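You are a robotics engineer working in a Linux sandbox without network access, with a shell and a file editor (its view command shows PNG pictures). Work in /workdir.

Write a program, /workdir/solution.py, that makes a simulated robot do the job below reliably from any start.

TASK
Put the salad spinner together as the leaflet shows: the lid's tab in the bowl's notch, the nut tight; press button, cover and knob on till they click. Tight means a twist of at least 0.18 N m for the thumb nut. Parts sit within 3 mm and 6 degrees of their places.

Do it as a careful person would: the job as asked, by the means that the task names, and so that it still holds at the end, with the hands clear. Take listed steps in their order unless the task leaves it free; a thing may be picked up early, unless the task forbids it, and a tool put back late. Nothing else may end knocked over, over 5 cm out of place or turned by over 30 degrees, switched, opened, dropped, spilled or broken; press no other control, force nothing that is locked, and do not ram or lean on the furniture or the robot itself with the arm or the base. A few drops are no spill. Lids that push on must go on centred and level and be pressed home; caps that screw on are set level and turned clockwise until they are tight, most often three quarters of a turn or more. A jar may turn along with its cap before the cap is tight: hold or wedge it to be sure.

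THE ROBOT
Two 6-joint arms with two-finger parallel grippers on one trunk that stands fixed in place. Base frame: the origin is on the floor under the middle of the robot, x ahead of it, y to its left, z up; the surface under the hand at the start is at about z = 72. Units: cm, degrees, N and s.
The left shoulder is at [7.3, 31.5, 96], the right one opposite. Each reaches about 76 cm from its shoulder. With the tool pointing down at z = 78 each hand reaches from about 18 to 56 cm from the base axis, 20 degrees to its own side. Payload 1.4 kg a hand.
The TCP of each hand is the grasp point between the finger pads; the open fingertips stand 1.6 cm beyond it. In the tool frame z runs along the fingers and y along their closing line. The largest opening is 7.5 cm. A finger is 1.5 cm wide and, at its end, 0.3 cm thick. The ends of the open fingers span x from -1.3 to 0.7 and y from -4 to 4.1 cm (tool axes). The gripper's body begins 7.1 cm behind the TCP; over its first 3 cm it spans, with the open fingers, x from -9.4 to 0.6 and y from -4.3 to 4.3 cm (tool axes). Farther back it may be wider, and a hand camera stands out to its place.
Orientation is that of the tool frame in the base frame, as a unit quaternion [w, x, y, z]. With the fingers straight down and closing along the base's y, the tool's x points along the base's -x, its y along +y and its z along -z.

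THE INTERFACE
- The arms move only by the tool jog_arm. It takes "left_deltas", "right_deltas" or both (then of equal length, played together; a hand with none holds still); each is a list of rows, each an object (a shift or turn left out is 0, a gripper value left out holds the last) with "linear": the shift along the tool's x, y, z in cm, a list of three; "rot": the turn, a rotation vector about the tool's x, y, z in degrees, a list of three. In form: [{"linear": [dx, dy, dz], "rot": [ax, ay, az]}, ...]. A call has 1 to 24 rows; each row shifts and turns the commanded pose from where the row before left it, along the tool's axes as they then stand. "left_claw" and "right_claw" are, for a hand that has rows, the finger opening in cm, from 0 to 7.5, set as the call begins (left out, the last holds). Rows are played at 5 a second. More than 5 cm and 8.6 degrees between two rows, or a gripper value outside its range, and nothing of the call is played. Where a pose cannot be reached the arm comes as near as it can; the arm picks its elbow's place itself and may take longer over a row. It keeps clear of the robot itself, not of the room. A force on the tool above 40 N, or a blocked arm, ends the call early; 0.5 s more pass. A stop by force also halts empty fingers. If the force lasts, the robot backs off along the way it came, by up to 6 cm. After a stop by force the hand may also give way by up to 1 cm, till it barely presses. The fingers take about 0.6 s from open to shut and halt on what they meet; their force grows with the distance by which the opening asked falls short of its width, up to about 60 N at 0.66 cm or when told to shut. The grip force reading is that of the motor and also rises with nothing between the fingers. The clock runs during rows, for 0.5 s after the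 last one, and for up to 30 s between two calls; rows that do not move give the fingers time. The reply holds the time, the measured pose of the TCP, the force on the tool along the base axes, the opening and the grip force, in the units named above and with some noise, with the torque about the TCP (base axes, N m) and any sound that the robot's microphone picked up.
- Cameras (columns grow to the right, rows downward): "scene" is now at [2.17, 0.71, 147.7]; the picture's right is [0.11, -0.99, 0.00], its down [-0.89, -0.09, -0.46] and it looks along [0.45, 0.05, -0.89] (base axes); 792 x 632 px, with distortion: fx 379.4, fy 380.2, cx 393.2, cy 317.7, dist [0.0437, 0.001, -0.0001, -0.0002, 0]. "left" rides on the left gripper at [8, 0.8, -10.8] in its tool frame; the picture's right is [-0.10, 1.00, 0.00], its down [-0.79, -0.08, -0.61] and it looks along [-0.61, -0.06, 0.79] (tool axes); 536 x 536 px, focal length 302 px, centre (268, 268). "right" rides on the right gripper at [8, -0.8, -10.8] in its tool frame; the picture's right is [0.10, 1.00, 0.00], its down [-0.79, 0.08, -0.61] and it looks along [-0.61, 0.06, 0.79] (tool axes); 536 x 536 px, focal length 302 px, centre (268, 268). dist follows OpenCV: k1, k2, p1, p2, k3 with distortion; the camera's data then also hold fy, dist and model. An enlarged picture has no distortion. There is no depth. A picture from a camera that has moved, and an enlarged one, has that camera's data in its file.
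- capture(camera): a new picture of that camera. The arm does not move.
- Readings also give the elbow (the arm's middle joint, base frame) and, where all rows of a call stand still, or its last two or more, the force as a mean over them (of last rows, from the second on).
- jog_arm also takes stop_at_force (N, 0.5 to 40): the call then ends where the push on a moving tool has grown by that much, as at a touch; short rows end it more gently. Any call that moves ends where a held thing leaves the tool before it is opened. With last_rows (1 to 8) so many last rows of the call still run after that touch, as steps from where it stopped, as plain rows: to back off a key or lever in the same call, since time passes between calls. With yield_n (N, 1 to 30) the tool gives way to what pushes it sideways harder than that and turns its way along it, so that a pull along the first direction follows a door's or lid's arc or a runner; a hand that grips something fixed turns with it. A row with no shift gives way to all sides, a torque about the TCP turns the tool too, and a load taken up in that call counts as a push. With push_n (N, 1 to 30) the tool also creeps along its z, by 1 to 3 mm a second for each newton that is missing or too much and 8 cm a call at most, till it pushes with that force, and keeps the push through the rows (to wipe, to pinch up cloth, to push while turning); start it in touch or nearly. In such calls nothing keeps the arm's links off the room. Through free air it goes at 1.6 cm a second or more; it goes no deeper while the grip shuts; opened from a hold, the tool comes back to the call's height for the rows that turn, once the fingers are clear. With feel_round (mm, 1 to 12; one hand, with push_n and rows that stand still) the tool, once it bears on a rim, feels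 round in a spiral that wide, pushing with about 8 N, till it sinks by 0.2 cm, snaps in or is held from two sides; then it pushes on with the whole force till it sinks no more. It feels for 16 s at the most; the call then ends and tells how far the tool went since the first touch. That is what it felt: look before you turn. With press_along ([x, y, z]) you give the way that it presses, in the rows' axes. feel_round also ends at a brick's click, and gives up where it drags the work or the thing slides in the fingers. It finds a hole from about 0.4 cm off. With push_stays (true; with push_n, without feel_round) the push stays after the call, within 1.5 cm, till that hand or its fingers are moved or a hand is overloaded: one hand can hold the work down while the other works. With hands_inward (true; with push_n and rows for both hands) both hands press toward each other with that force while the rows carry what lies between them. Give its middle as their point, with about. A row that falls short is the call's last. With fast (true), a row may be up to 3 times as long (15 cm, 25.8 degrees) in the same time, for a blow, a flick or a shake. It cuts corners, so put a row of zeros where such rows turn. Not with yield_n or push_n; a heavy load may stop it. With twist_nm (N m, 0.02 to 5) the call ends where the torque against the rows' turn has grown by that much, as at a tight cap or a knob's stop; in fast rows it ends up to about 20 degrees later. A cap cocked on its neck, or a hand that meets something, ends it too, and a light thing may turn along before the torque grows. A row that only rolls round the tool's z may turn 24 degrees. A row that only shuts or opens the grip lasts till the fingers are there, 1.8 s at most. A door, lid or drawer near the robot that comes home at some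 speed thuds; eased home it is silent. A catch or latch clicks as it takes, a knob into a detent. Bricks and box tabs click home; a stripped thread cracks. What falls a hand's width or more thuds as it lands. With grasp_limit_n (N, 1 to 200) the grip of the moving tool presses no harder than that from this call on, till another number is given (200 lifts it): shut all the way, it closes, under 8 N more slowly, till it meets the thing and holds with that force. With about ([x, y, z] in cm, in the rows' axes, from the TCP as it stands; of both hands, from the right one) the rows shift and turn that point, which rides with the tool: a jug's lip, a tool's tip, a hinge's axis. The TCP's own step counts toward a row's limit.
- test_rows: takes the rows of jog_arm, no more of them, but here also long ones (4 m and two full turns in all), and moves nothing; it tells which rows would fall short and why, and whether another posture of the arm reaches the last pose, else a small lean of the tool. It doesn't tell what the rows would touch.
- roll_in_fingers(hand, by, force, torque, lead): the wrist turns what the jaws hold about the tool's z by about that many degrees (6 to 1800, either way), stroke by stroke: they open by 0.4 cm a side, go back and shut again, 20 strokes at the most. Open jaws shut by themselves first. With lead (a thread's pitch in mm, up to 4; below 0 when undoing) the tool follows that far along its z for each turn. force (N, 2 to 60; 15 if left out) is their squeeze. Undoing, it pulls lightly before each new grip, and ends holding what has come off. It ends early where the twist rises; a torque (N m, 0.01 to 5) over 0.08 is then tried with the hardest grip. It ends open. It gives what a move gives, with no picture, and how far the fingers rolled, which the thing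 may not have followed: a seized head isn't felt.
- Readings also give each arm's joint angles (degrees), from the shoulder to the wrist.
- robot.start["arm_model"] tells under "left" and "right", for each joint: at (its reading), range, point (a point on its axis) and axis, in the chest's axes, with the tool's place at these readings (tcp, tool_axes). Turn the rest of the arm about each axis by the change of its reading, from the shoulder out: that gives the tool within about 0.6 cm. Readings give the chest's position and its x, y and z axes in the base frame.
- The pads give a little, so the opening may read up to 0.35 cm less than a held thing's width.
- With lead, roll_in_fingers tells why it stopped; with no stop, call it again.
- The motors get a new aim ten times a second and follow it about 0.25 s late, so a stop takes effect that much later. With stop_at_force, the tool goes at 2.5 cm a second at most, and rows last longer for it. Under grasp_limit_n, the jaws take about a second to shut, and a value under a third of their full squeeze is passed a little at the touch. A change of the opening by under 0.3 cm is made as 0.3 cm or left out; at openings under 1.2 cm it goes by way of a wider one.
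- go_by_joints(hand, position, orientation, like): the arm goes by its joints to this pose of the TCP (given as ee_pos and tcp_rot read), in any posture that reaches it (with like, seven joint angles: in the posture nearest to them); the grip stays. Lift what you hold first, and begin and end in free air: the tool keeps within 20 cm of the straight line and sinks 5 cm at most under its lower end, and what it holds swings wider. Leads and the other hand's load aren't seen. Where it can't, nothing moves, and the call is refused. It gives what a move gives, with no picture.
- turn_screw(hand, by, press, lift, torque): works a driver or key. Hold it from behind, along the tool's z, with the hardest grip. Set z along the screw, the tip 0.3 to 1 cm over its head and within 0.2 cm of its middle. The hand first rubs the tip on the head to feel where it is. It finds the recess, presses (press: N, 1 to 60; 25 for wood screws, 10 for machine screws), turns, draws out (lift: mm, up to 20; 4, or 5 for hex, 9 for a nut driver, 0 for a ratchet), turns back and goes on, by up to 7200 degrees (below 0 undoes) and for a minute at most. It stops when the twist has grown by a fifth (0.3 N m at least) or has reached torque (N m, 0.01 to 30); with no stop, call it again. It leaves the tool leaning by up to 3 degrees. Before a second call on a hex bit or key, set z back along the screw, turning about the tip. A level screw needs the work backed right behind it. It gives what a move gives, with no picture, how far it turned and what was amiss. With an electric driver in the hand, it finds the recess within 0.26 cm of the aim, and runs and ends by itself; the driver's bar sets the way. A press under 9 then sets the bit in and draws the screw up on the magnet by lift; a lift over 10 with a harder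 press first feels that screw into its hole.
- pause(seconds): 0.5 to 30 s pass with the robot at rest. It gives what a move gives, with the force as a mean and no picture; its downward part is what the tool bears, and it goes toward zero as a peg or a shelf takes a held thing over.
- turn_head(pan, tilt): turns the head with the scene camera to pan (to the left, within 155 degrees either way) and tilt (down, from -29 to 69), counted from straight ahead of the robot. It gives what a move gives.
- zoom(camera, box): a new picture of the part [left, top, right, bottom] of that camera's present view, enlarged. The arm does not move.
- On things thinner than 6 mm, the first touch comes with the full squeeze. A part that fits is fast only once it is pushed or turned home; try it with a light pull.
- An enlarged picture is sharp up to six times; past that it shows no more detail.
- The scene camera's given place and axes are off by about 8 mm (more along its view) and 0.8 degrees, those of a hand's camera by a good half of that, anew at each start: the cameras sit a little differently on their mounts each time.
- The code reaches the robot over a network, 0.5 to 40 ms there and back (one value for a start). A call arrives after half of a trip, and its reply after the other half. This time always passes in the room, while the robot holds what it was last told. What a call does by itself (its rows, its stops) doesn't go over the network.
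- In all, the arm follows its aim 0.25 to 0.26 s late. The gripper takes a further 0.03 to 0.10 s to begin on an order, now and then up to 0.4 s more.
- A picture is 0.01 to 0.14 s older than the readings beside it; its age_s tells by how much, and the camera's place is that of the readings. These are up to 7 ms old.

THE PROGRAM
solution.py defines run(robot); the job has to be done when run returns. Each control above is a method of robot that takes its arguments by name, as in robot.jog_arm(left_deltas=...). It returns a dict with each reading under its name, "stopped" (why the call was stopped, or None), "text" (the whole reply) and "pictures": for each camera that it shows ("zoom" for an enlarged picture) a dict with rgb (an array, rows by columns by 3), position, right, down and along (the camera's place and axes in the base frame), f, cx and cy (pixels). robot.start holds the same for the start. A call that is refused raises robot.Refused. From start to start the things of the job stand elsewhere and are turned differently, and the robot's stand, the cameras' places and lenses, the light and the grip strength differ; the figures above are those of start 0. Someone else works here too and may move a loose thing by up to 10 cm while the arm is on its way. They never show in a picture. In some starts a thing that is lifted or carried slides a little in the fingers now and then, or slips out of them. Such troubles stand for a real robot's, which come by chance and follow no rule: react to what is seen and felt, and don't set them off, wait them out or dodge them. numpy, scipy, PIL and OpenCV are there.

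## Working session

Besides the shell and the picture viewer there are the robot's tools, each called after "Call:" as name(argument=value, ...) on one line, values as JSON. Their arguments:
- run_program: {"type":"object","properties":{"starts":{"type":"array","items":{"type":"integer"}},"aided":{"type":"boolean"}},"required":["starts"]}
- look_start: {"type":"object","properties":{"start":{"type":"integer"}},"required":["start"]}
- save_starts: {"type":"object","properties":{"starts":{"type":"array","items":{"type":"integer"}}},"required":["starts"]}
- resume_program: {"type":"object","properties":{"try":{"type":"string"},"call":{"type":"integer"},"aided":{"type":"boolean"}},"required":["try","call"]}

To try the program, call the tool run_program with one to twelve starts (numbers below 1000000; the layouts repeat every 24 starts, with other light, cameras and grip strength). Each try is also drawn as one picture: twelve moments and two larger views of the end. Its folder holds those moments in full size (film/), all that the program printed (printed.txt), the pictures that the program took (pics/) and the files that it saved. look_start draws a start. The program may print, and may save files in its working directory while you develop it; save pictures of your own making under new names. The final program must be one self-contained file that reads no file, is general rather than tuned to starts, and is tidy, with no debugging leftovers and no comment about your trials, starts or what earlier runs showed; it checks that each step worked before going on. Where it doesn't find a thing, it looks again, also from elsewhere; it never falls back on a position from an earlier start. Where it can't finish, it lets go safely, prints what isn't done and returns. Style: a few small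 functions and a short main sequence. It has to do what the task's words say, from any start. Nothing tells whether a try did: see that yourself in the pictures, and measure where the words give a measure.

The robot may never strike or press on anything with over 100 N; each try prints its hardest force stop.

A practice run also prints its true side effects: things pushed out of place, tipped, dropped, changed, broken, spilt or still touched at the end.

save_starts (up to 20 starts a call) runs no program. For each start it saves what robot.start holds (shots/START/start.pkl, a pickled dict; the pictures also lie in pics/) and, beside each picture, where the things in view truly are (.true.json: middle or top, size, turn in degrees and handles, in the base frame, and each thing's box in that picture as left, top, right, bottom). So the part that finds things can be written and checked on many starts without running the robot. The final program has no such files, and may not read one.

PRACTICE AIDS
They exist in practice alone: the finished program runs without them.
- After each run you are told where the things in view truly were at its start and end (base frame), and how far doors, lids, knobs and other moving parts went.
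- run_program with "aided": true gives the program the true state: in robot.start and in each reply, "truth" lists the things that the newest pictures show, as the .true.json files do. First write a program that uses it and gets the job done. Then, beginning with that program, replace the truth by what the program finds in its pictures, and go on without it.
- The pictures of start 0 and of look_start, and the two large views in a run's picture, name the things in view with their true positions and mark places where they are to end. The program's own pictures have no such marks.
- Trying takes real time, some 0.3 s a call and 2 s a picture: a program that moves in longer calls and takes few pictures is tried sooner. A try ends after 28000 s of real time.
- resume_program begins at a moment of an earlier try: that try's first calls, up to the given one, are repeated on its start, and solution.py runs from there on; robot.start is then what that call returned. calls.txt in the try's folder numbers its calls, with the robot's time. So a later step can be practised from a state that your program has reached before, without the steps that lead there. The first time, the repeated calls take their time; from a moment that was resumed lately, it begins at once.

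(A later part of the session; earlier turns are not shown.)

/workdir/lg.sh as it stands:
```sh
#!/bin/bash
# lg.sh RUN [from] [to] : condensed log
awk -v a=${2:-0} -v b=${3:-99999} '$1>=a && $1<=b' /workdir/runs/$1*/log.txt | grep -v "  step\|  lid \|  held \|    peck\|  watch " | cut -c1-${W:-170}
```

Call:
run_program(starts=[171,172,173,174,175,176,177,178,179,181,182,183])

```text
start 171: the program ran to its end; ended at 1494 s after 1130 calls; force stops 0; side effects: none; picture: runs/064_start171/film.png
truly, at the start (base frame, cm): spinner basket middle [55.9, -24.7, 76.5], turned -88.0 degrees; drive plate middle [58.2, -47.4, 75.2], turned 20.0 degrees; spinner lid middle [56.7, 22.6, 76.0], turned -87.0 degrees; bearing bush middle [45.9, 42.2, 73.5], turned 64.0 degrees; small gear middle [36.2, 34.1, 73.3], turned 135.0 degrees; large gear middle [40.4, 21.7, 74.6], turned 24.0 degrees; crank arm middle [38.6, -36.1, 74.1], turned 81.0 degrees; brake button middle [37.3, 42.1, 73.2], turned 145.0 degrees; gear cover middle [36.8, -2.8, 73.6], turned 123.0 degrees; crank knob middle [57.7, 39.3, 74.0], turned 115.0 degrees; spinner bowl middle [55.0, -2.0, 76.9], turned -90.0 degrees; left drying board middle [53.1, 28.0, 72.4], turned -81.0 degrees; right drying board middle [51.8, -34.9, 72.4], turned -88.0 degrees
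truly, at the end (base frame, cm): spinner basket middle [54.7, -2.4, 76.6], turned -61.0 degrees; spinner lid middle [54.4, -2.5, 84.4], turned -91.0 degrees; bearing bush middle [54.7, -2.4, 82.3], turned -3.0 degrees; small gear middle [54.7, -2.4, 83.9], turned 63.0 degrees; large gear middle [54.6, -5.9, 84.8], turned -3.0 degrees; crank arm middle [54.6, -8.5, 87.0], turned -90.0 degrees; brake button middle [54.7, 3.5, 83.5], turned 97.0 degrees; gear cover middle [54.6, -4.5, 83.8], turned -91.0 degrees; thumb nut middle [54.6, -5.9, 87.3], turned 60.0 degrees; crank knob middle [54.6, -11.4, 88.3], turned -57.0 degrees
The spinner is together.
real time 1919 s, cpu 213 s, calls 1130

start 172: the program ran to its end; ended at 186 s after 154 calls; force stops 0; side effects: sp basket is still touched; sp bowl is still touched; picture: runs/064_start172/film.png
truly, at the start (base frame, cm): spinner basket middle [58.3, -29.1, 76.5], turned -92.0 degrees; drive plate middle [61.3, -51.0, 75.2], turned 43.0 degrees; spinner lid middle [57.1, 18.4, 76.0], turned -83.0 degrees; bearing bush middle [40.5, 11.2, 73.5], turned -11.0 degrees; small gear middle [38.9, 30.7, 73.6], turned 14.0 degrees; large gear middle [38.7, 21.7, 74.6], turned -100.0 degrees; crank arm middle [38.0, -33.9, 73.8], turned -88.0 degrees; brake button middle [46.0, 33.8, 74.0], turned 62.0 degrees; gear cover middle [43.0, -23.2, 74.4], turned -6.0 degrees; thumb nut middle [36.7, -56.3, 72.7], turned -163.0 degrees; crank knob middle [55.9, 37.3, 74.0], turned 167.0 degrees; left drying board middle [52.2, 22.9, 72.4], turned -83.0 degrees; spinner bowl middle [55.0, -7.0, 76.9], turned -90.0 degrees; right drying board middle [53.5, -38.9, 72.4], turned -92.0 degrees
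truly, at the end (base frame, cm): spinner basket middle [28.0, -44.9, 97.3], turned -139.0 degrees; drive plate middle [61.3, -51.0, 75.2], turned 43.0 degrees; spinner lid middle [57.1, 18.4, 76.0], turned -83.0 degrees; bearing bush middle [40.5, 11.2, 73.5], turned -11.0 degrees; small gear middle [38.9, 30.7, 73.6], turned 14.0 degrees; large gear middle [38.7, 21.7, 74.6], turned -100.0 degrees; crank arm middle [38.0, -33.9, 73.8], turned -88.0 degrees; brake button middle [46.0, 33.8, 74.0], turned 62.0 degrees; gear cover middle [43.0, -23.2, 74.4], turned -6.0 degrees; crank knob middle [55.9, 37.3, 74.0], turned 167.0 degrees; spinner bowl middle [27.8, -45.1, 97.2], turned -150.0 degrees; right drying board middle [53.5, -38.9, 72.4], turned -92.0 degrees
The basket: it does not sit right. Trying again.
Stopped: the basket is nowhere to be seen
Not done: basket, drive plate, lid, bush, small gear, large gear, button, cover, crank, nut, knob, tightening the nut
real time 414 s, cpu 65 s, calls 154

start 173: the program ran to its end; ended at 1465 s after 1101 calls; force stops 0; side effects: none; picture: runs/064_start173/film.png
truly, at the start (base frame, cm): spinner basket middle [57.0, -18.0, 76.5], turned -90.0 degrees; drive plate middle [55.4, -42.8, 75.2], turned 14.0 degrees; spinner lid middle [56.8, 25.5, 76.0], turned -90.0 degrees; bearing bush middle [37.0, 25.0, 73.2], turned -50.0 degrees; small gear middle [40.2, 46.6, 73.3], turned -159.0 degrees; large gear middle [36.5, 36.7, 74.3], turned -46.0 degrees; crank arm middle [37.0, -44.4, 73.9], turned 75.0 degrees; brake button middle [57.5, 48.5, 73.2], turned 22.0 degrees; gear cover middle [37.4, 2.7, 73.6], turned -53.0 degrees; thumb nut middle [41.2, -30.9, 73.5], turned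 -124.0 degrees; crank knob middle [57.8, 43.4, 74.0], turned 15.0 degrees; left drying board middle [52.5, 30.5, 72.4], turned -90.0 degrees; spinner bowl middle [55.0, 3.0, 76.9], turned -90.0 degrees; right drying board middle [52.5, -28.0, 72.4], turned -90.0 degrees
truly, at the end (base frame, cm): spinner basket middle [54.5, 2.6, 76.6], turned -60.0 degrees; spinner lid middle [54.3, 2.5, 84.4], turned -90.0 degrees; bearing bush middle [54.5, 2.6, 82.3], turned -101.0 degrees; small gear middle [54.5, 2.6, 83.9], turned 67.0 degrees; large gear middle [54.5, -0.9, 84.8], turned -92.0 degrees; crank arm middle [54.4, -3.5, 87.0], turned -94.0 degrees; brake button middle [54.5, 8.5, 83.5], turned -21.0 degrees; gear cover middle [54.5, 0.5, 83.8], turned -90.0 degrees; thumb nut middle [54.4, -0.9, 87.3], turned -152.0 degrees; crank knob middle [54.2, -6.4, 88.2], turned -78.0 degrees
The bush: it is not where it was. Trying again.
The spinner is together.
real time 1906 s, cpu 213 s, calls 1101

start 174: the program ran to its end; ended at 1366 s after 1062 calls; force stops 0; side effects: none; picture: runs/064_start174/film.png
truly, at the start (base frame, cm): spinner basket middle [57.4, -24.0, 76.5], turned -87.0 degrees; drive plate middle [58.6, -45.8, 75.2], turned -112.0 degrees; spinner lid middle [56.8, 20.5, 76.0], turned -90.0 degrees; bearing bush middle [42.6, 14.8, 73.5], turned -133.0 degrees; small gear middle [45.0, 41.7, 73.3], turned -172.0 degrees; large gear middle [36.2, 31.1, 74.3], turned -15.0 degrees; crank arm middle [41.3, -38.0, 74.1], turned -18.0 degrees; brake button middle [45.5, 36.1, 74.0], turned 99.0 degrees; gear cover middle [35.8, -20.0, 74.2], turned -34.0 degrees; thumb nut middle [37.1, -44.8, 72.7], turned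 158.0 degrees; crank knob middle [50.5, 33.6, 74.0], turned 77.0 degrees; spinner bowl middle [55.0, -2.0, 76.9], turned -90.0 degrees; left drying board middle [52.5, 25.5, 72.4], turned -90.0 degrees; right drying board middle [53.5, -34.2, 72.4], turned -87.0 degrees
truly, at the end (base frame, cm): spinner basket middle [54.1, -2.0, 76.6], turned -75.0 degrees; spinner lid middle [53.9, -2.0, 84.4], turned -93.0 degrees; bearing bush middle [54.1, -2.0, 82.3], turned -158.0 degrees; small gear middle [54.0, -2.0, 83.9], turned 123.0 degrees; large gear middle [53.9, -5.5, 84.8], turned -96.0 degrees; crank arm middle [53.7, -8.1, 87.0], turned -93.0 degrees; brake button middle [54.4, 4.0, 83.5], turned 50.0 degrees; gear cover middle [53.9, -4.0, 83.8], turned -94.0 degrees; thumb nut middle [53.9, -5.5, 87.3], turned -166.0 degrees; crank knob middle [53.6, -11.0, 88.3], turned -58.0 degrees
The lid: the hand cannot hold it over its place. Trying again.
The spinner is together.
real time 1771 s, cpu 202 s, calls 1062

start 175: the program ran to its end; ended at 1443 s after 1141 calls; force stops 0; side effects: none; picture: runs/064_start175/film.png
truly, at the start (base frame, cm): spinner basket middle [57.0, -33.0, 76.5], turned -90.0 degrees; drive plate middle [54.3, -53.4, 75.2], turned 2.0 degrees; spinner lid middle [58.0, 15.7, 76.0], turned -88.0 degrees; bearing bush middle [41.0, 6.0, 73.5], turned -76.0 degrees; small gear middle [44.1, 13.1, 73.6], turned -85.0 degrees; large gear middle [42.3, 22.7, 74.6], turned -88.0 degrees; crank arm middle [40.1, -38.0, 74.1], turned -49.0 degrees; brake button middle [45.5, 31.6, 74.0], turned -86.0 degrees; gear cover middle [35.1, -24.9, 74.0], turned 51.0 degrees; thumb nut middle [37.1, -55.6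, 73.3], turned -63.0 degrees; crank knob middle [64.2, 29.9, 74.0], turned -133.0 degrees; right drying board middle [52.5, -43.0, 72.4], turned -90.0 degrees; left drying board middle [53.6, 20.6, 72.4], turned -88.0 degrees
truly, at the end (base frame, cm): spinner basket middle [54.5, -12.4, 76.6], turned -69.0 degrees; spinner lid middle [54.2, -12.6, 84.4], turned -92.0 degrees; bearing bush middle [54.4, -12.5, 82.3], turned -125.0 degrees; small gear middle [54.5, -12.5, 83.9], turned -128.0 degrees; large gear middle [54.4, -16.1, 84.8], turned -90.0 degrees; crank arm middle [54.2, -18.6, 87.0], turned -94.0 degrees; brake button middle [54.6, -6.6, 83.5], turned -130.0 degrees; gear cover middle [54.4, -14.6, 83.8], turned -92.0 degrees; thumb nut middle [54.3, -16.0, 87.3], turned -56.0 degrees; crank knob middle [54.0, -21.5, 88.3], turned -143.0 degrees; right drying board middle [52.5, -43.0, 72.4], turned -90.0 degrees
The spinner is together.
real time 1924 s, cpu 203 s, calls 1141

start 176: the program ran to its end; ended at 1479 s after 1142 calls; force stops 0; side effects: none; picture: runs/064_start176/film.png
truly, at the start (base frame, cm): spinner basket middle [57.0, -33.0, 76.5], turned -88.0 degrees; drive plate middle [66.6, -57.0, 75.2], turned 60.0 degrees; spinner lid middle [61.2, 9.8, 76.0], turned -2.0 degrees; bearing bush middle [41.2, 22.3, 73.5], turned 117.0 degrees; small gear middle [40.0, 4.8, 73.6], turned 166.0 degrees; large gear middle [39.4, 29.2, 74.6], turned 74.0 degrees; crank arm middle [37.8, -41.2, 74.1], turned -40.0 degrees; brake button middle [46.7, 24.8, 74.0], turned -72.0 degrees; gear cover middle [37.3, -13.5, 73.6], turned -62.0 degrees; thumb nut middle [40.2, -57.6, 73.5], turned -137.0 degrees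; crank knob middle [63.7, 23.8, 74.0], turned 144.0 degrees; right drying board middle [52.9, -43.2, 72.4], turned -88.0 degrees; left drying board middle [52.5, 15.5, 72.4], turned -90.0 degrees
truly, at the end (base frame, cm): spinner basket middle [54.1, -12.5, 76.6], turned -47.0 degrees; drive plate middle [54.1, -12.6, 82.1], turned 115.0 degrees; spinner lid middle [53.9, -12.5, 84.4], turned -95.0 degrees; bearing bush middle [54.1, -12.6, 82.3], turned 44.0 degrees; small gear middle [54.1, -12.6, 83.9], turned 122.0 degrees; large gear middle [53.8, -16.0, 84.8], turned -12.0 degrees; crank arm middle [53.1, -18.5, 87.0], turned -105.0 degrees; brake button middle [54.6, -6.5, 83.5], turned -118.0 degrees; gear cover middle [54.0, -14.6, 83.8], turned -95.0 degrees; thumb nut middle [53.8, -16.0, 87.3], turned -99.0 degrees; crank knob middle [52.3, -21.3, 88.3], turned -146.0 degrees; right drying board middle [52.9, -43.2, 72.4], turned -88.0 degrees
The basket: it is not where it was. Trying again.
The spinner is together.
real time 1934 s, cpu 230 s, calls 1142

start 177: the program ran to its end; ended at 1454 s after 1167 calls; force stops 0; side effects: none; picture: runs/064_start177/film.png
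truly, at the start (base frame, cm): spinner basket middle [60.4, -14.8, 76.5], turned -91.0 degrees; drive plate middle [63.3, -37.0, 75.2], turned 72.0 degrees; spinner lid middle [57.4, 30.5, 76.0], turned -87.0 degrees; bearing bush middle [39.1, 23.3, 73.5], turned -177.0 degrees; small gear middle [44.1, 51.0, 73.3], turned -127.0 degrees; large gear middle [36.9, 46.4, 74.4], turned -20.0 degrees; crank arm middle [38.7, -41.0, 74.1], turned 64.0 degrees; brake button middle [43.7, 29.3, 74.0], turned 161.0 degrees; gear cover middle [37.6, 12.6, 73.6], turned -73.0 degrees; thumb nut middle [41.5, -33.1, 73.5], turned -89.0 degrees; crank knob middle [56.1, 46.1, 74.0], turned 90.0 degrees; right drying board middle [52.1, -24.4, 72.4], turned -89.0 degrees; left drying board middle [52.9, 35.3, 72.4], turned -87.0 degrees
truly, at the end (base frame, cm): spinner basket middle [54.7, 7.8, 76.6], turned -56.0 degrees; spinner lid middle [54.4, 7.8, 84.4], turned -86.0 degrees; bearing bush middle [54.7, 7.8, 82.3], turned 142.0 degrees; small gear middle [54.7, 7.9, 83.9], turned 131.0 degrees; large gear middle [54.9, 4.4, 84.8], turned -93.0 degrees; crank arm middle [54.7, 1.8, 87.0], turned -96.0 degrees; brake button middle [54.2, 13.8, 83.5], turned 150.0 degrees; gear cover middle [54.8, 5.8, 83.8], turned -86.0 degrees; thumb nut middle [54.9, 4.4, 87.3], turned -70.0 degrees; crank knob middle [54.4, -1.1, 88.3], turned 125.0 degrees
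The spinner is together.
real time 1974 s, cpu 218 s, calls 1167

start 178: the program ran to its end; ended at 1564 s after 1159 calls; force stops 0; side effects: none; picture: runs/064_start178/film.png
truly, at the start (base frame, cm): spinner basket middle [55.0, -23.0, 76.5], turned -91.0 degrees; drive plate middle [62.7, -43.9, 75.2], turned 155.0 degrees; spinner lid middle [55.9, 19.9, 76.0], turned -89.0 degrees; bearing bush middle [36.0, 12.1, 73.1], turned 132.0 degrees; small gear middle [42.8, 18.6, 73.6], turned 121.0 degrees; large gear middle [39.8, 29.9, 74.6], turned -91.0 degrees; crank arm middle [39.1, -22.8, 74.1], turned 142.0 degrees; brake button middle [42.8, 46.0, 73.2], turned 43.0 degrees; gear cover middle [35.4, -11.5, 74.0], turned 4.0 degrees; thumb nut middle [36.2, -38.8, 73.5], turned -36.0 degrees; crank knob middle [61.8, 33.5, 74.0], turned 73.0 degrees; spinner bowl middle [55.0, -2.0, 76.9], turned -90.0 degrees; right drying board middle [50.4, -32.9, 72.4], turned -91.0 degrees; left drying board middle [51.5, 24.8, 72.4], turned -89.0 degrees
truly, at the end (base frame, cm): spinner basket middle [54.6, -2.4, 76.6], turned -65.0 degrees; spinner lid middle [54.5, -2.3, 84.4], turned -91.0 degrees; bearing bush middle [54.6, -2.3, 82.3], turned 40.0 degrees; small gear middle [54.5, -2.4, 83.9], turned 112.0 degrees; large gear middle [54.7, -5.8, 84.8], turned -83.0 degrees; crank arm middle [55.1, -8.4, 87.0], turned -80.0 degrees; brake button middle [54.8, 3.7, 83.5], turned -33.0 degrees; gear cover middle [54.6, -4.4, 83.8], turned -91.0 degrees; thumb nut middle [54.6, -5.8, 87.3], turned -5.0 degrees; crank knob middle [55.6, -11.2, 88.3], turned -22.0 degrees; right drying board middle [50.4, -32.9, 72.4],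 turned -91.0 degrees
The bush: it is not where it was. Trying again.
The spinner is together.
real time 1892 s, cpu 222 s, calls 1159

start 179: the program ran to its end; ended at 1528 s after 1155 calls; force stops 0; side effects: none; picture: runs/064_start179/film.png
truly, at the start (base frame, cm): spinner basket middle [59.7, -25.4, 76.5], turned 95.0 degrees; drive plate middle [64.4, -46.1, 75.2], turned -162.0 degrees; spinner lid middle [58.5, 20.3, 76.0], turned -88.0 degrees; bearing bush middle [37.0, 13.6, 72.7], turned -71.0 degrees; small gear middle [41.1, 18.8, 73.6], turned 97.0 degrees; large gear middle [42.7, 27.2, 74.6], turned -88.0 degrees; crank arm middle [36.9, -33.5, 74.1], turned 69.0 degrees; brake button middle [43.9, 37.5, 74.0], turned -119.0 degrees; gear cover middle [39.5, -21.0, 74.4], turned 126.0 degrees; thumb nut middle [38.5, -50.1, 73.5], turned -105.0 degrees; crank knob middle [56.0, 39.7, 73.9], turned -145.0 degrees; right drying board middle [51.7, -35.5, 72.4], turned -89.0 degrees; spinner bowl middle [55.0, -2.0, 76.9], turned -90.0 degrees; left drying board middle [54.0, 25.1, 72.4], turned -88.0 degrees
truly, at the end (base frame, cm): spinner basket middle [54.4, -2.6, 76.6], turned 110.0 degrees; drive plate middle [54.3, -2.6, 82.1], turned -122.0 degrees; spinner lid middle [54.2, -2.7, 84.4], turned -93.0 degrees; bearing bush middle [54.3, -2.7, 82.3], turned -104.0 degrees; small gear middle [54.3, -2.6, 83.9], turned 51.0 degrees; large gear middle [54.2, -6.2, 84.8], turned -87.0 degrees; crank arm middle [54.5, -8.8, 87.0], turned -84.0 degrees; brake button middle [54.7, 3.3, 83.5], turned -168.0 degrees; gear cover middle [54.3, -4.7, 83.8], turned -93.0 degrees; thumb nut middle [54.2, -6.2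, 87.3], turned -64.0 degrees; crank knob middle [54.8, -11.7, 88.3], turned -74.0 degrees; right drying board middle [51.7, -35.5, 72.4], turned -89.0 degrees
The crank: the right arm stopped (right hand): the held thing left the tool; the commanded pose is now the measured one. Trying again.
The knob: the left arm stopped in row 17 (left hand): the held thing left the tool; the commanded pose is now the measured one. Trying again.
The spinner is together.
real time 2005 s, cpu 234 s, calls 1155

start 181: the program ran to its end; ended at 1513 s after 1159 calls; force stops 0; side effects: none; picture: runs/064_start181/film.png
truly, at the start (base frame, cm): spinner basket middle [60.2, -22.7, 76.5], turned -80.0 degrees; drive plate middle [65.5, -47.4, 75.2], turned 130.0 degrees; spinner lid middle [56.8, 20.5, 76.0], turned -90.0 degrees; bearing bush middle [41.3, 13.0, 73.5], turned -90.0 degrees; small gear middle [45.6, 33.5, 73.6], turned -163.0 degrees; large gear middle [43.6, 42.3, 74.3], turned -13.0 degrees; crank arm middle [39.8, -31.3, 74.1], turned 16.0 degrees; brake button middle [43.7, 26.7, 74.0], turned 21.0 degrees; gear cover middle [34.9, -18.1, 74.2], turned 117.0 degrees; thumb nut middle [38.1, -51.8, 73.3], turned -113.0 degrees; crank knob middle [54.0, 43.2, 73.2], turned 65.0 degrees; right drying board middle [52.5, -33.8, 72.4], turned -87.0 degrees; left drying board middle [52.5, 25.5, 72.4], turned -90.0 degrees; spinner bowl middle [55.0, -2.0, 76.9], turned -90.0 degrees
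truly, at the end (base frame, cm): spinner basket middle [54.6, -2.4, 76.6], turned -73.0 degrees; drive plate middle [54.5, -2.4, 82.1], turned 176.0 degrees; spinner lid middle [54.3, -2.4, 84.4], turned -94.0 degrees; bearing bush middle [54.5, -2.4, 82.3], turned -108.0 degrees; small gear middle [54.5, -2.4, 83.9], turned -176.0 degrees; large gear middle [54.3, -5.9, 84.8], turned -99.0 degrees; crank arm middle [54.0, -8.5, 87.0], turned -95.0 degrees; brake button middle [54.9, 3.6, 83.5], turned -11.0 degrees; gear cover middle [54.3, -4.4, 83.8], turned -94.0 degrees; thumb nut middle [54.2, -5.8, 87.3], turned -124.0 degrees; crank knob middle [53.7, -11.3, 88.3], turned 6.0 degrees
The spinner is together.
real time 1928 s, cpu 228 s, calls 1159

start 182: the program ran to its end; ended at 1426 s after 1120 calls; force stops 0; side effects: none; picture: runs/064_start182/film.png
truly, at the start (base frame, cm): spinner basket middle [57.0, -33.0, 76.5], turned -90.0 degrees; drive plate middle [56.7, -54.3, 75.2], turned -173.0 degrees; spinner lid middle [55.8, 13.3, 76.0], turned -88.0 degrees; bearing bush middle [46.1, 29.3, 73.5], turned 57.0 degrees; small gear middle [39.5, 9.1, 73.6], turned 77.0 degrees; large gear middle [36.5, 22.4, 74.6], turned 3.0 degrees; crank arm middle [38.3, -44.7, 74.1], turned -178.0 degrees; brake button middle [39.4, 31.3, 74.0], turned -154.0 degrees; gear cover middle [36.1, -30.7, 74.2], turned -1.0 degrees; thumb nut middle [42.0, -49.5, 73.5], turned 142.0 degrees; crank knob middle [55.4, 29.3, 74.0], turned -179.0 degrees; spinner bowl middle [55.0, -12.0, 76.9], turned -90.0 degrees; right drying board middle [52.5, -43.0, 72.4], turned -90.0 degrees; left drying board middle [51.3, 18.1, 72.4], turned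 -88.0 degrees
truly, at the end (base frame, cm): spinner basket middle [54.5, -12.3, 76.6], turned -67.0 degrees; spinner lid middle [54.3, -12.3, 84.4], turned -93.0 degrees; bearing bush middle [54.5, -12.3, 82.3], turned 38.0 degrees; small gear middle [54.5, -12.3, 83.9], turned 65.0 degrees; large gear middle [54.3, -15.9, 84.8], turned 4.0 degrees; crank arm middle [54.3, -18.5, 87.0], turned -90.0 degrees; brake button middle [54.9, -6.4, 83.5], turned 173.0 degrees; gear cover middle [54.4, -14.4, 83.8], turned -94.0 degrees; thumb nut middle [54.3, -15.8, 87.3], turned 159.0 degrees; crank knob middle [54.3, -21.4, 88.3], turned -153.0 degrees; right drying board middle [52.5, -43.0, 72.4], turned -90.0 degrees
The bush: the left arm stopped (left hand): the held thing left the tool; the commanded pose is now the measured one. Trying again.
The spinner is together.
real time 1921 s, cpu 206 s, calls 1120

start 183: the program ran to its end; ended at 1785 s after 1395 calls; force stops 0; side effects: none; picture: runs/064_start183/film.png
truly, at the start (base frame, cm): spinner basket middle [56.8, -32.9, 76.5], turned -88.0 degrees; drive plate middle [58.7, -55.5, 75.2], turned 106.0 degrees; spinner lid middle [58.8, 11.6, 76.0], turned -89.0 degrees; bearing bush middle [39.2, 2.3, 73.2], turned 96.0 degrees; small gear middle [43.3, 10.9, 73.6], turned -89.0 degrees; large gear middle [49.3, 28.7, 74.6], turned 179.0 degrees; crank arm middle [40.5, -40.3, 74.1], turned 58.0 degrees; brake button middle [42.3, 37.5, 73.2], turned -83.0 degrees; gear cover middle [35.1, -21.8, 74.0], turned 90.0 degrees; thumb nut middle [36.2, -51.9, 72.7], turned -180.0 degrees; crank knob middle [64.5, 28.6, 74.0], turned 52.0 degrees; spinner bowl middle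 [55.0, -12.0, 76.9], turned -90.0 degrees; left drying board middle [54.5, 16.5, 72.4], turned -89.0 degrees
truly, at the end (base frame, cm): spinner basket middle [53.8, -12.7, 76.6], turned -66.0 degrees; spinner lid middle [53.6, -12.8, 84.4], turned -96.0 degrees; small gear middle [53.8, -12.7, 83.9], turned -133.0 degrees; large gear middle [53.5, -16.2, 84.8], turned 93.0 degrees; crank arm middle [53.8, -18.8, 87.0], turned -84.0 degrees; brake button middle [54.4, -6.8, 83.5], turned 47.0 degrees; gear cover middle [53.6, -14.8, 83.8], turned -96.0 degrees; thumb nut middle [53.4, -16.2, 87.3], turned -155.0 degrees; crank knob middle [54.1, -21.7, 88.3], turned 172.0 degrees; right drying board middle [52.6, -43.1, 72.4], turned -88.0 degrees
The cover: the right arm stopped (right hand): the arm was blocked; the commanded pose is now the measured one. Trying again.
The spinner is together.
real time 2132 s, cpu 237 s, calls 1395
```

```bash
cd /workdir && W=200 ./lg.sh 064_start172 60 200; ls runs/064_start172 | head -30
```

```text
  60   76   lens 0.83 [-0.   -0.   -0.01 -0.02 -0.01 -0.06]
  61   76   bowl 0.73 (55.83 -6.24 72.05 t0.6 y-88.5)
  61   76    learn right error [-0.02  0.27 -0.39  1.19 -0.73] offsets [-0.74 -0.84  0.86  2.86  1.83  0.5   2.23  1.03 -0.21]
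  64   83   track bowl 0.77 [ 0.   -0.    0.01 -0.11  0.03  0.  ]
  64   83   mark (55.82 -6.07 72.05 t0.2 y-89.9)
  64   83 == checkpoint survey real 251 cpu 41
  65   83   track bowl 0.77 [-0.    0.    0.01 -0.11  0.03  0.  ]
  65   83   mark (55.82 -6.07 72.05 t0.2 y-89.9)
  66   83   refind basket 0.89 (59.53 -28.19 72.78 t0.0 y0.6)
  66   83   plan basket right home cost 0.02 q [ -7.82  54.43 -25.28 -51.84   1.25   8.09] [ 17.45  54.22 -25.18 -51.97  -2.23  -2.07] grip [-0.3  -8.22  7.87]
  70   96   sight basket 0.82 (59.07 -27.47 72.69 t0.8 y2.8) [-0.46  0.72 -0.1  -0.17  0.85 -0.  ]
  74  101   sight basket 0.83 (59.19 -27.83 72.89 t0.8 y2.2) [ 0.12 -0.36  0.21 -0.17 -0.13  0.  ]
  78  104   sight basket 0.83 (58.97 -27.97 72.54 t1.2 y3.2) [-0.21 -0.14 -0.35  0.14  0.48 -0.  ]
  79  106   at grip [ 0.02  0.01  0.08  1.08 -0.76  0.08]
  81  109   gripped 0.65 want 0.46 [-0.01 -0.08  0.04  0.43 -0.86 -0.02]
  83  112 == checkpoint held basket real 293 cpu 47
  90  120   align [-0.15 -0.09 -0.01  0.19  0.37 -0.74]
  94  123   PECK basket 9.00 to [-0.39 -0.05  8.21  0.19 -3.17 -0.86]
  99  126   align [-0.2  -0.14  0.   -0.13 -0.12  0.06]
 101  127   align [-0.04  0.03 -0.13  0.28 -0.05 -0.66]
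 108  132   PECK basket 1.90 to [ 0.06  0.23  1.37  0.58 -0.61 -0.59]
 110  133   down [ 0.16  0.34  1.11  0.66 -0.73 -0.45]
 110  133 == checkpoint down basket real 324 cpu 50
 118  144   INSPECT basket 0.10 (57.17 -7.37 73.96 t0.4 y15.0) [1.87 1.01 0.35] yaw -0.07
 118  144   MISHAP basket it does not sit right
 119  144   track bowl 0.11 [ 1.79 -0.86  0.   -0.17 -0.02 -0.  ]
 120  144   track bowl 0.15 [18.91 -6.    0.   -0.17  0.    0.  ]
 121  144   refind basket 0.11 (56.92 -8.04 73.80 t3.3 y16.3)
 123  144   find basket [ 45.6 -61.5  76. ] 0.30 (43.77 -65.25 70.01 t8.0 y-0.2)
 125  144   find basket [ 45.6 -60.6  76. ] 0.33 (45.47 -60.97 72.41 t6.2 y-2.7)
 140  169   find basket [ 44.1 -40.2  76. ] 0.24 (46.34 -40.74 76.07 t3.3 y2.2)
 144  173   find basket [ 32.4 -17.7  76. ] 0.22 (34.57 -13.89 74.21 t1.9 y1.4)
 145  173   find basket [ 54.3 -13.5  76. ] 0.13 (54.46 -13.41 72.33 t6.0 y1.9)
 149  177   find basket [29.1  0.6 76. ] 0.17 (33.05 -0.30 74.54 t2.2 y-3.0)
 150  177   find basket [77.7 -8.7 76. ] 0.29 (76.44 -13.07 69.92 t1.9 y-0.0)
 154  186   STOPPED the basket is nowhere to be seen
calls.txt
ck_down_basket.pkl
ck_held_basket.pkl
ck_survey.pkl
film
film.png
log.txt
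moves.pkl
pics
printed.txt
solution.py
v0008_find_basket.jpg
v0010_find_drive_plate.jpg
v0012_find_lid.jpg
v0014_find_bowl.jpg
v0016_find_cover.jpg
v0018_find_crank.jpg
v0019_find_crank.jpg
v0021_find_large_gear.jpg
v0023_find_knob.jpg
v0025_find_button.jpg
v0027_find_bush.jpg
v0029_find_small_gear.jpg
v0031_find_nut.jpg
v0032_track_bowl.jpg
v0035_lens.jpg
v0036_bowl.jpg
v0039_lens.jpg
v0040_bowl.jpg
v0043_lens.jpg
```

View /workdir/runs/064_start172/film.png

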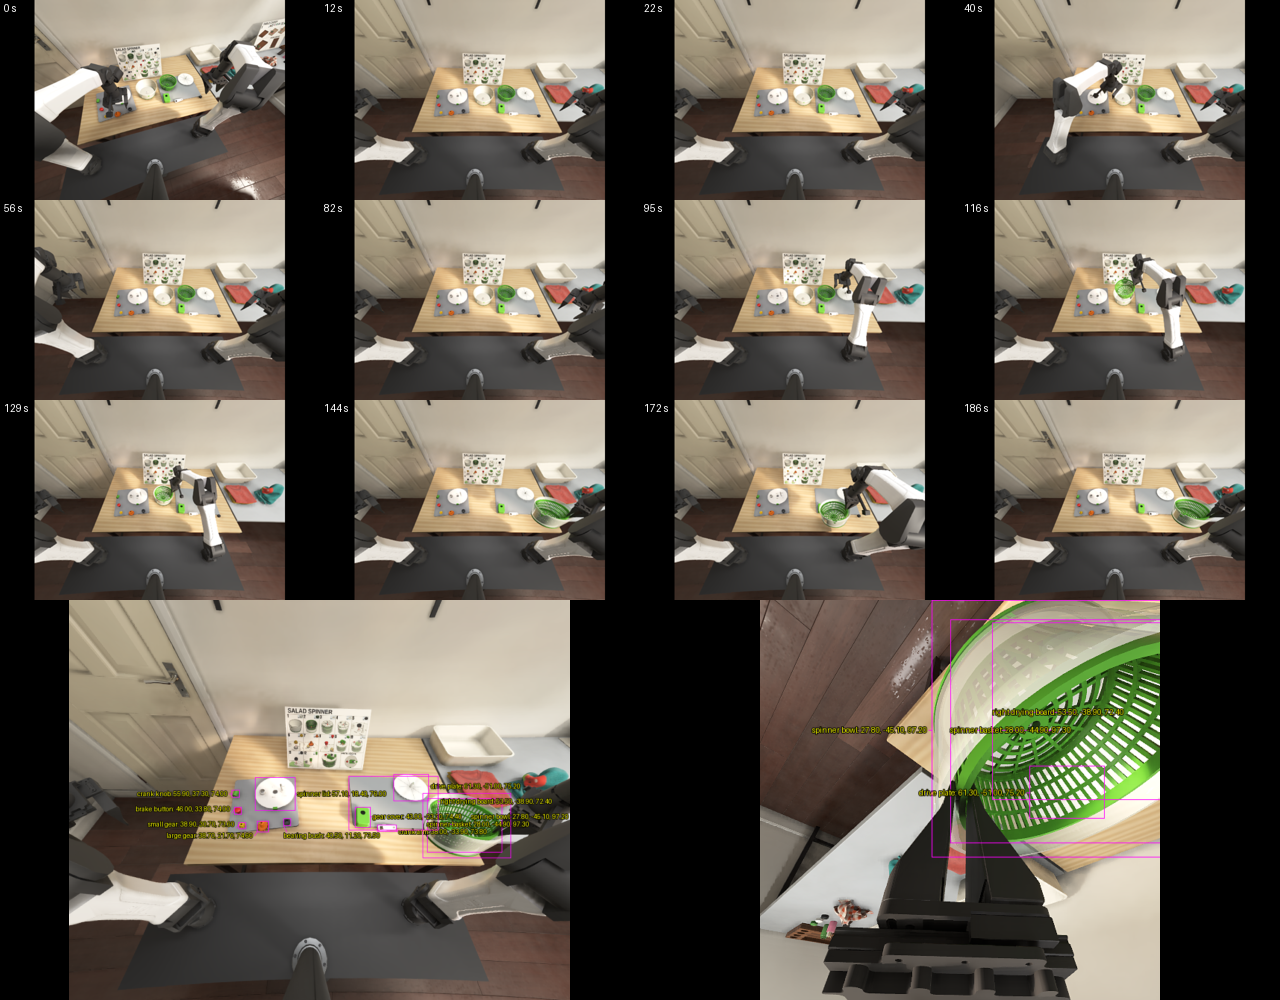

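```bash
cd /workdir && awk '$1>=79 && $1<=120' runs/064_start172/log.txt | cut -c1-200; sed -n 1,200p runs/064_start172/calls.txt | awk 'NR>=106 && NR<=120' | cut -c1-250; cat src/debug.py | sed -n 1,124p
```

```text
  79  106   at grip [ 0.02  0.01  0.08  1.08 -0.76  0.08]
  81  109   gripped 0.65 want 0.46 [-0.01 -0.08  0.04  0.43 -0.86 -0.02]
  83  112 == checkpoint held basket real 293 cpu 47
  86  116   watch basket 0.88 (55.73 -7.35 82.39 t9.8 y15.1) [ 0.58 -1.03 -0.72 -7.91 -2.9  -0.64]
  90  120   watch basket 0.87 (55.74 -6.19 82.30 t4.6 y14.4) [ 0.02 -0.09 -0.12 -0.39 -0.25 -0.04]
  90  120   align [-0.15 -0.09 -0.01  0.19  0.37 -0.74]
  94  123   watch basket 0.87 (55.45 -6.22 81.16 t3.2 y14.2) [-0.03  0.04 -0.04  0.02  0.11  0.  ]
  94  123   PECK basket 9.00 to [-0.39 -0.05  8.21  0.19 -3.17 -0.86]
  99  126   watch basket 0.88 (55.76 -6.23 75.20 t1.0 y15.2) [-0.   -0.09  0.06 -0.24 -0.1  -0.  ]
  99  126   align [-0.2  -0.14  0.   -0.13 -0.12  0.06]
 101  127   watch basket 0.86 (55.81 -6.04 75.07 t1.1 y14.4) [-0.11  0.03 -0.21  0.04  0.09  0.  ]
 101  127   align [-0.04  0.03 -0.13  0.28 -0.05 -0.66]
 108  132   watch basket 0.84 (55.81 -5.84 74.32 t1.0 y14.5) [ 0.09 -0.07  0.08  0.   -0.09 -0.  ]
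 108  132   PECK basket 1.90 to [ 0.06  0.23  1.37  0.58 -0.61 -0.59]
 110  133   watch basket 0.84 (55.89 -5.71 74.07 t1.1 y14.7) [ 0.02 -0.02  0.04 -0.01 -0.02 -0.  ]
 110  133   down [ 0.16  0.34  1.11  0.66 -0.73 -0.45]
 110  133 == checkpoint down basket real 324 cpu 50
 118  144   INSPECT basket 0.10 (57.17 -7.37 73.96 t0.4 y15.0) [1.87 1.01 0.35] yaw -0.07
 118  144   MISHAP basket it does not sit right
 119  144   track bowl 0.11 [ 1.79 -0.86  0.   -0.17 -0.02 -0.  ]
 120  144   track bowl 0.15 [18.91 -6.    0.   -0.17  0.    0.  ]
106 131.3 s go_by_joints
107 132.1 s go_by_joints
108 132.1 s zoom
109 133.1 s go_by_joints
110 133.1 s zoom
111 134.1 s go_by_joints
112 135.4 s jog_arm
113 136.2 s go_by_joints
114 137.0 s go_by_joints
115 142.3 s jog_arm
116 143.1 s jog_arm
117 143.8 s go_by_joints
118 143.8 s zoom
119 144.8 s zoom
120 146.7 s zoom
import pickle, time, base64, os, traceback
np.set_printoptions(precision=2, suppress=True, linewidth=220)
DBG = dict(level=LEVEL_VALUE, t=0.0, calls=0, views=[], moves=[], robot=None, t0=time.time(), stop=STOP_VALUE, log=open('log.txt', 'w'))


def dbg(*args, level=1):
    if level <= DBG['level']:
        print('%4d %4.0f' % (DBG['calls'], DBG['t']), *[('%.2f' % a if isinstance(a, float) else a) for a in args], flush=True, file=DBG['log'])


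def dbg_pose(T):
    return '(%.2f %.2f %.2f t%.1f y%.1f)' % (*T[:3, 3], tilt(T), yaw_of(T))


def dbg_reply(arm, reply):
    DBG['moves'].append(dict(call=DBG['calls'], side=arm.side, aim=inverse(arm.side, arm.aim), q=arm.q, load=arm.load and arm.load.name,
                             **{k[len(arm.side) + 1:]: v for k, v in reply.items() if k.startswith(arm.side + '_')}))


def dbg_view(name, view, items, blockers=(), only=True):
    if not only:
        return
    small = view.rgb[:, :, ::-1].copy()
    for n, (sh, T) in enumerate(items):
        P, _ = outline(view, sh, T, [x for m, x in enumerate(items) if m != n] + list(blockers), 350)
        for u in view.project(apply(T, P))[0]:
            cv2.circle(small, (int(u[0] * 16), int(u[1] * 16)), 12, [(255, 0, 0), (255, 0, 255), (255, 255, 0), (0, 0, 255)][n % 4], -1, cv2.LINE_AA, 4)
    text = '%d %s' % (DBG['calls'], name)
    cv2.putText(small, text, (3, 18), 0, 0.6, (0, 0, 0), 3); cv2.putText(small, text, (3, 18), 0, 0.6, (255, 255, 255), 1)
    cv2.imwrite('v%04d_%s.jpg' % (DBG['calls'], name.split(':')[0].replace(' ', '_')), small, [1, 80])
    names = {id(s): n for n, s in SHAPES.items()}
    DBG['views'].append(dict(call=DBG['calls'], name=name, camera=view.camera, f=view.f, centre=view.centre, items=[(names.get(id(s)), T) for s, T in items],
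                             blockers=[(names.get(id(s)), T) for s, T in blockers], arms=[(a.pose, a.opening, a.q) for a in DBG['job'].arms]))


def dbg_truth(*names):
    found = ['%s %s t%s y%s' % (t['name'].split()[-1], t['centre'], t.get('tilt'), t.get('yaw')) for t in DBG['robot'].last.get('truth', []) if any(n in t['name'] for n in names)]
    if found:
        dbg('   TRUTH', ' | '.join(found))


class DbgRobot:
    def __init__(self, robot, start=None):
        self._r, self.start, self.Refused, self.last = robot, start or robot.start, robot.Refused, robot.start

    def __getattr__(self, name):
        f = getattr(self._r, name)

        def call(**kw):
            DBG['calls'] += 1
            r = self.last = f(**kw)
            DBG['t'] = r.get('t', DBG['t'])
            known = ('t:', 'left_', 'right_', 'chest', 'head pan', 'truth')
            extra = [l[:200] for l in r['text'].splitlines() if l.strip() and not l.startswith(known) and not any(w in l for w in ('joints allow', 'stops so far', 'of its own'))]
            if extra:
                dbg('   REPLY', name, extra)
            return r
        return call


def dbg_checkpoint(job, name, move=None):
    start = dict(DBG['robot'].start)
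    start['pictures'] = {k: {**v, 'rgb': v['rgb'].shape} for k, v in start['pictures'].items()}
    start.pop('truth', None); start.pop('arm_model', None); start['text'] = ''
    simple = lambda o: {k: v for k, v in vars(o).items() if k not in ('robot', 'camera', 'reply', 'move', 'load') and isinstance(v, (np.ndarray, float, int, bool, str, type(None)))}
    state = dict(start=start, calls=DBG['calls'], head=(job.head.pose, job.head.camera.f, job.head.camera.centre, job.head.camera.size), arms=[simple(a) for a in job.arms],
                 parts={n: dict(pose=p.pose, placed=p.placed, fast=p.fast, tight=p.tight) for n, p in job.parts.items()}, name=name, facing=job.facing,
                 move=move and (move.arm.load.name, move.arm.side, move.grip, move.width, move.goal, move.start, move.home))
    pickle.dump(state, open('ck_%s.pkl' % name.replace(' ', '_'), 'wb'))
    dbg('== checkpoint', name, 'real %.0f' % (time.time() - DBG['t0']), 'cpu %.0f' % time.process_time())
    if name.replace(' ', '_') == DBG['stop']:
        raise KeyboardInterrupt


def dbg_begin(job):
    DBG['job'] = job


def dbg_main(run_job):
    def run(robot):
        try:
            if RESUME_VALUE:
                state = pickle.loads(base64.b64decode(RESUME_VALUE))
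                start = state['start']
                start['pictures'] = {k: {**v, 'rgb': np.zeros(v['rgb'], np.uint8)} for k, v in start['pictures'].items()}
                r = DBG['robot'] = DbgRobot(robot, start)
                DBG['calls'] = state['calls']
                job = Scene(r)
                job.head = Head.__new__(Head)
                job.head.camera = Camera(r, 'scene', start['pictures']['scene'])
                job.head.pose, job.head.camera.f, job.head.camera.centre, job.head.camera.size = state['head']
                for a, s in zip(job.arms, state['arms']):
                    vars(a).update(s)
                for n, s in state['parts'].items():
                    vars(job.parts[n]).update(s)
                DBG['job'] = job
                job.bowl.placed = True
                job.facing = state.get('facing', -89.0)
                job.move = None
                if state.get('move'):
                    n, side, grip, width, goal, start, home = state['move']
                    arm = job.arms[side == 'right']
                    arm.load, job.move = job.parts[n], Move(0, arm, grip, width, start, goal, home)
                    arm.move = job.move
                    if 'experiment' not in globals():
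                        put(job, arm.load, job.move) if home else lay(job, arm, goal)
                        job.park(arm)
                        dbg_checkpoint(job, n)
                (experiment if 'experiment' in globals() else assemble)(job)
            else:
                DBG['robot'] = DbgRobot(robot)
                run_job(DBG['robot'])
        except KeyboardInterrupt:
            print('stopped early')
        except Exception:
            print(traceback.format_exc()[-300:]); dbg(traceback.format_exc())
        finally:
            pickle.dump(DBG['views'], open('views.pkl', 'wb'))
            pickle.dump(DBG['moves'], open('moves.pkl', 'wb'))
            print('real time %.0f s, cpu %.0f s, calls %d' % (time.time() - DBG['t0'], time.process_time(), DBG['calls']))
    return run


run = dbg_main(run)
```

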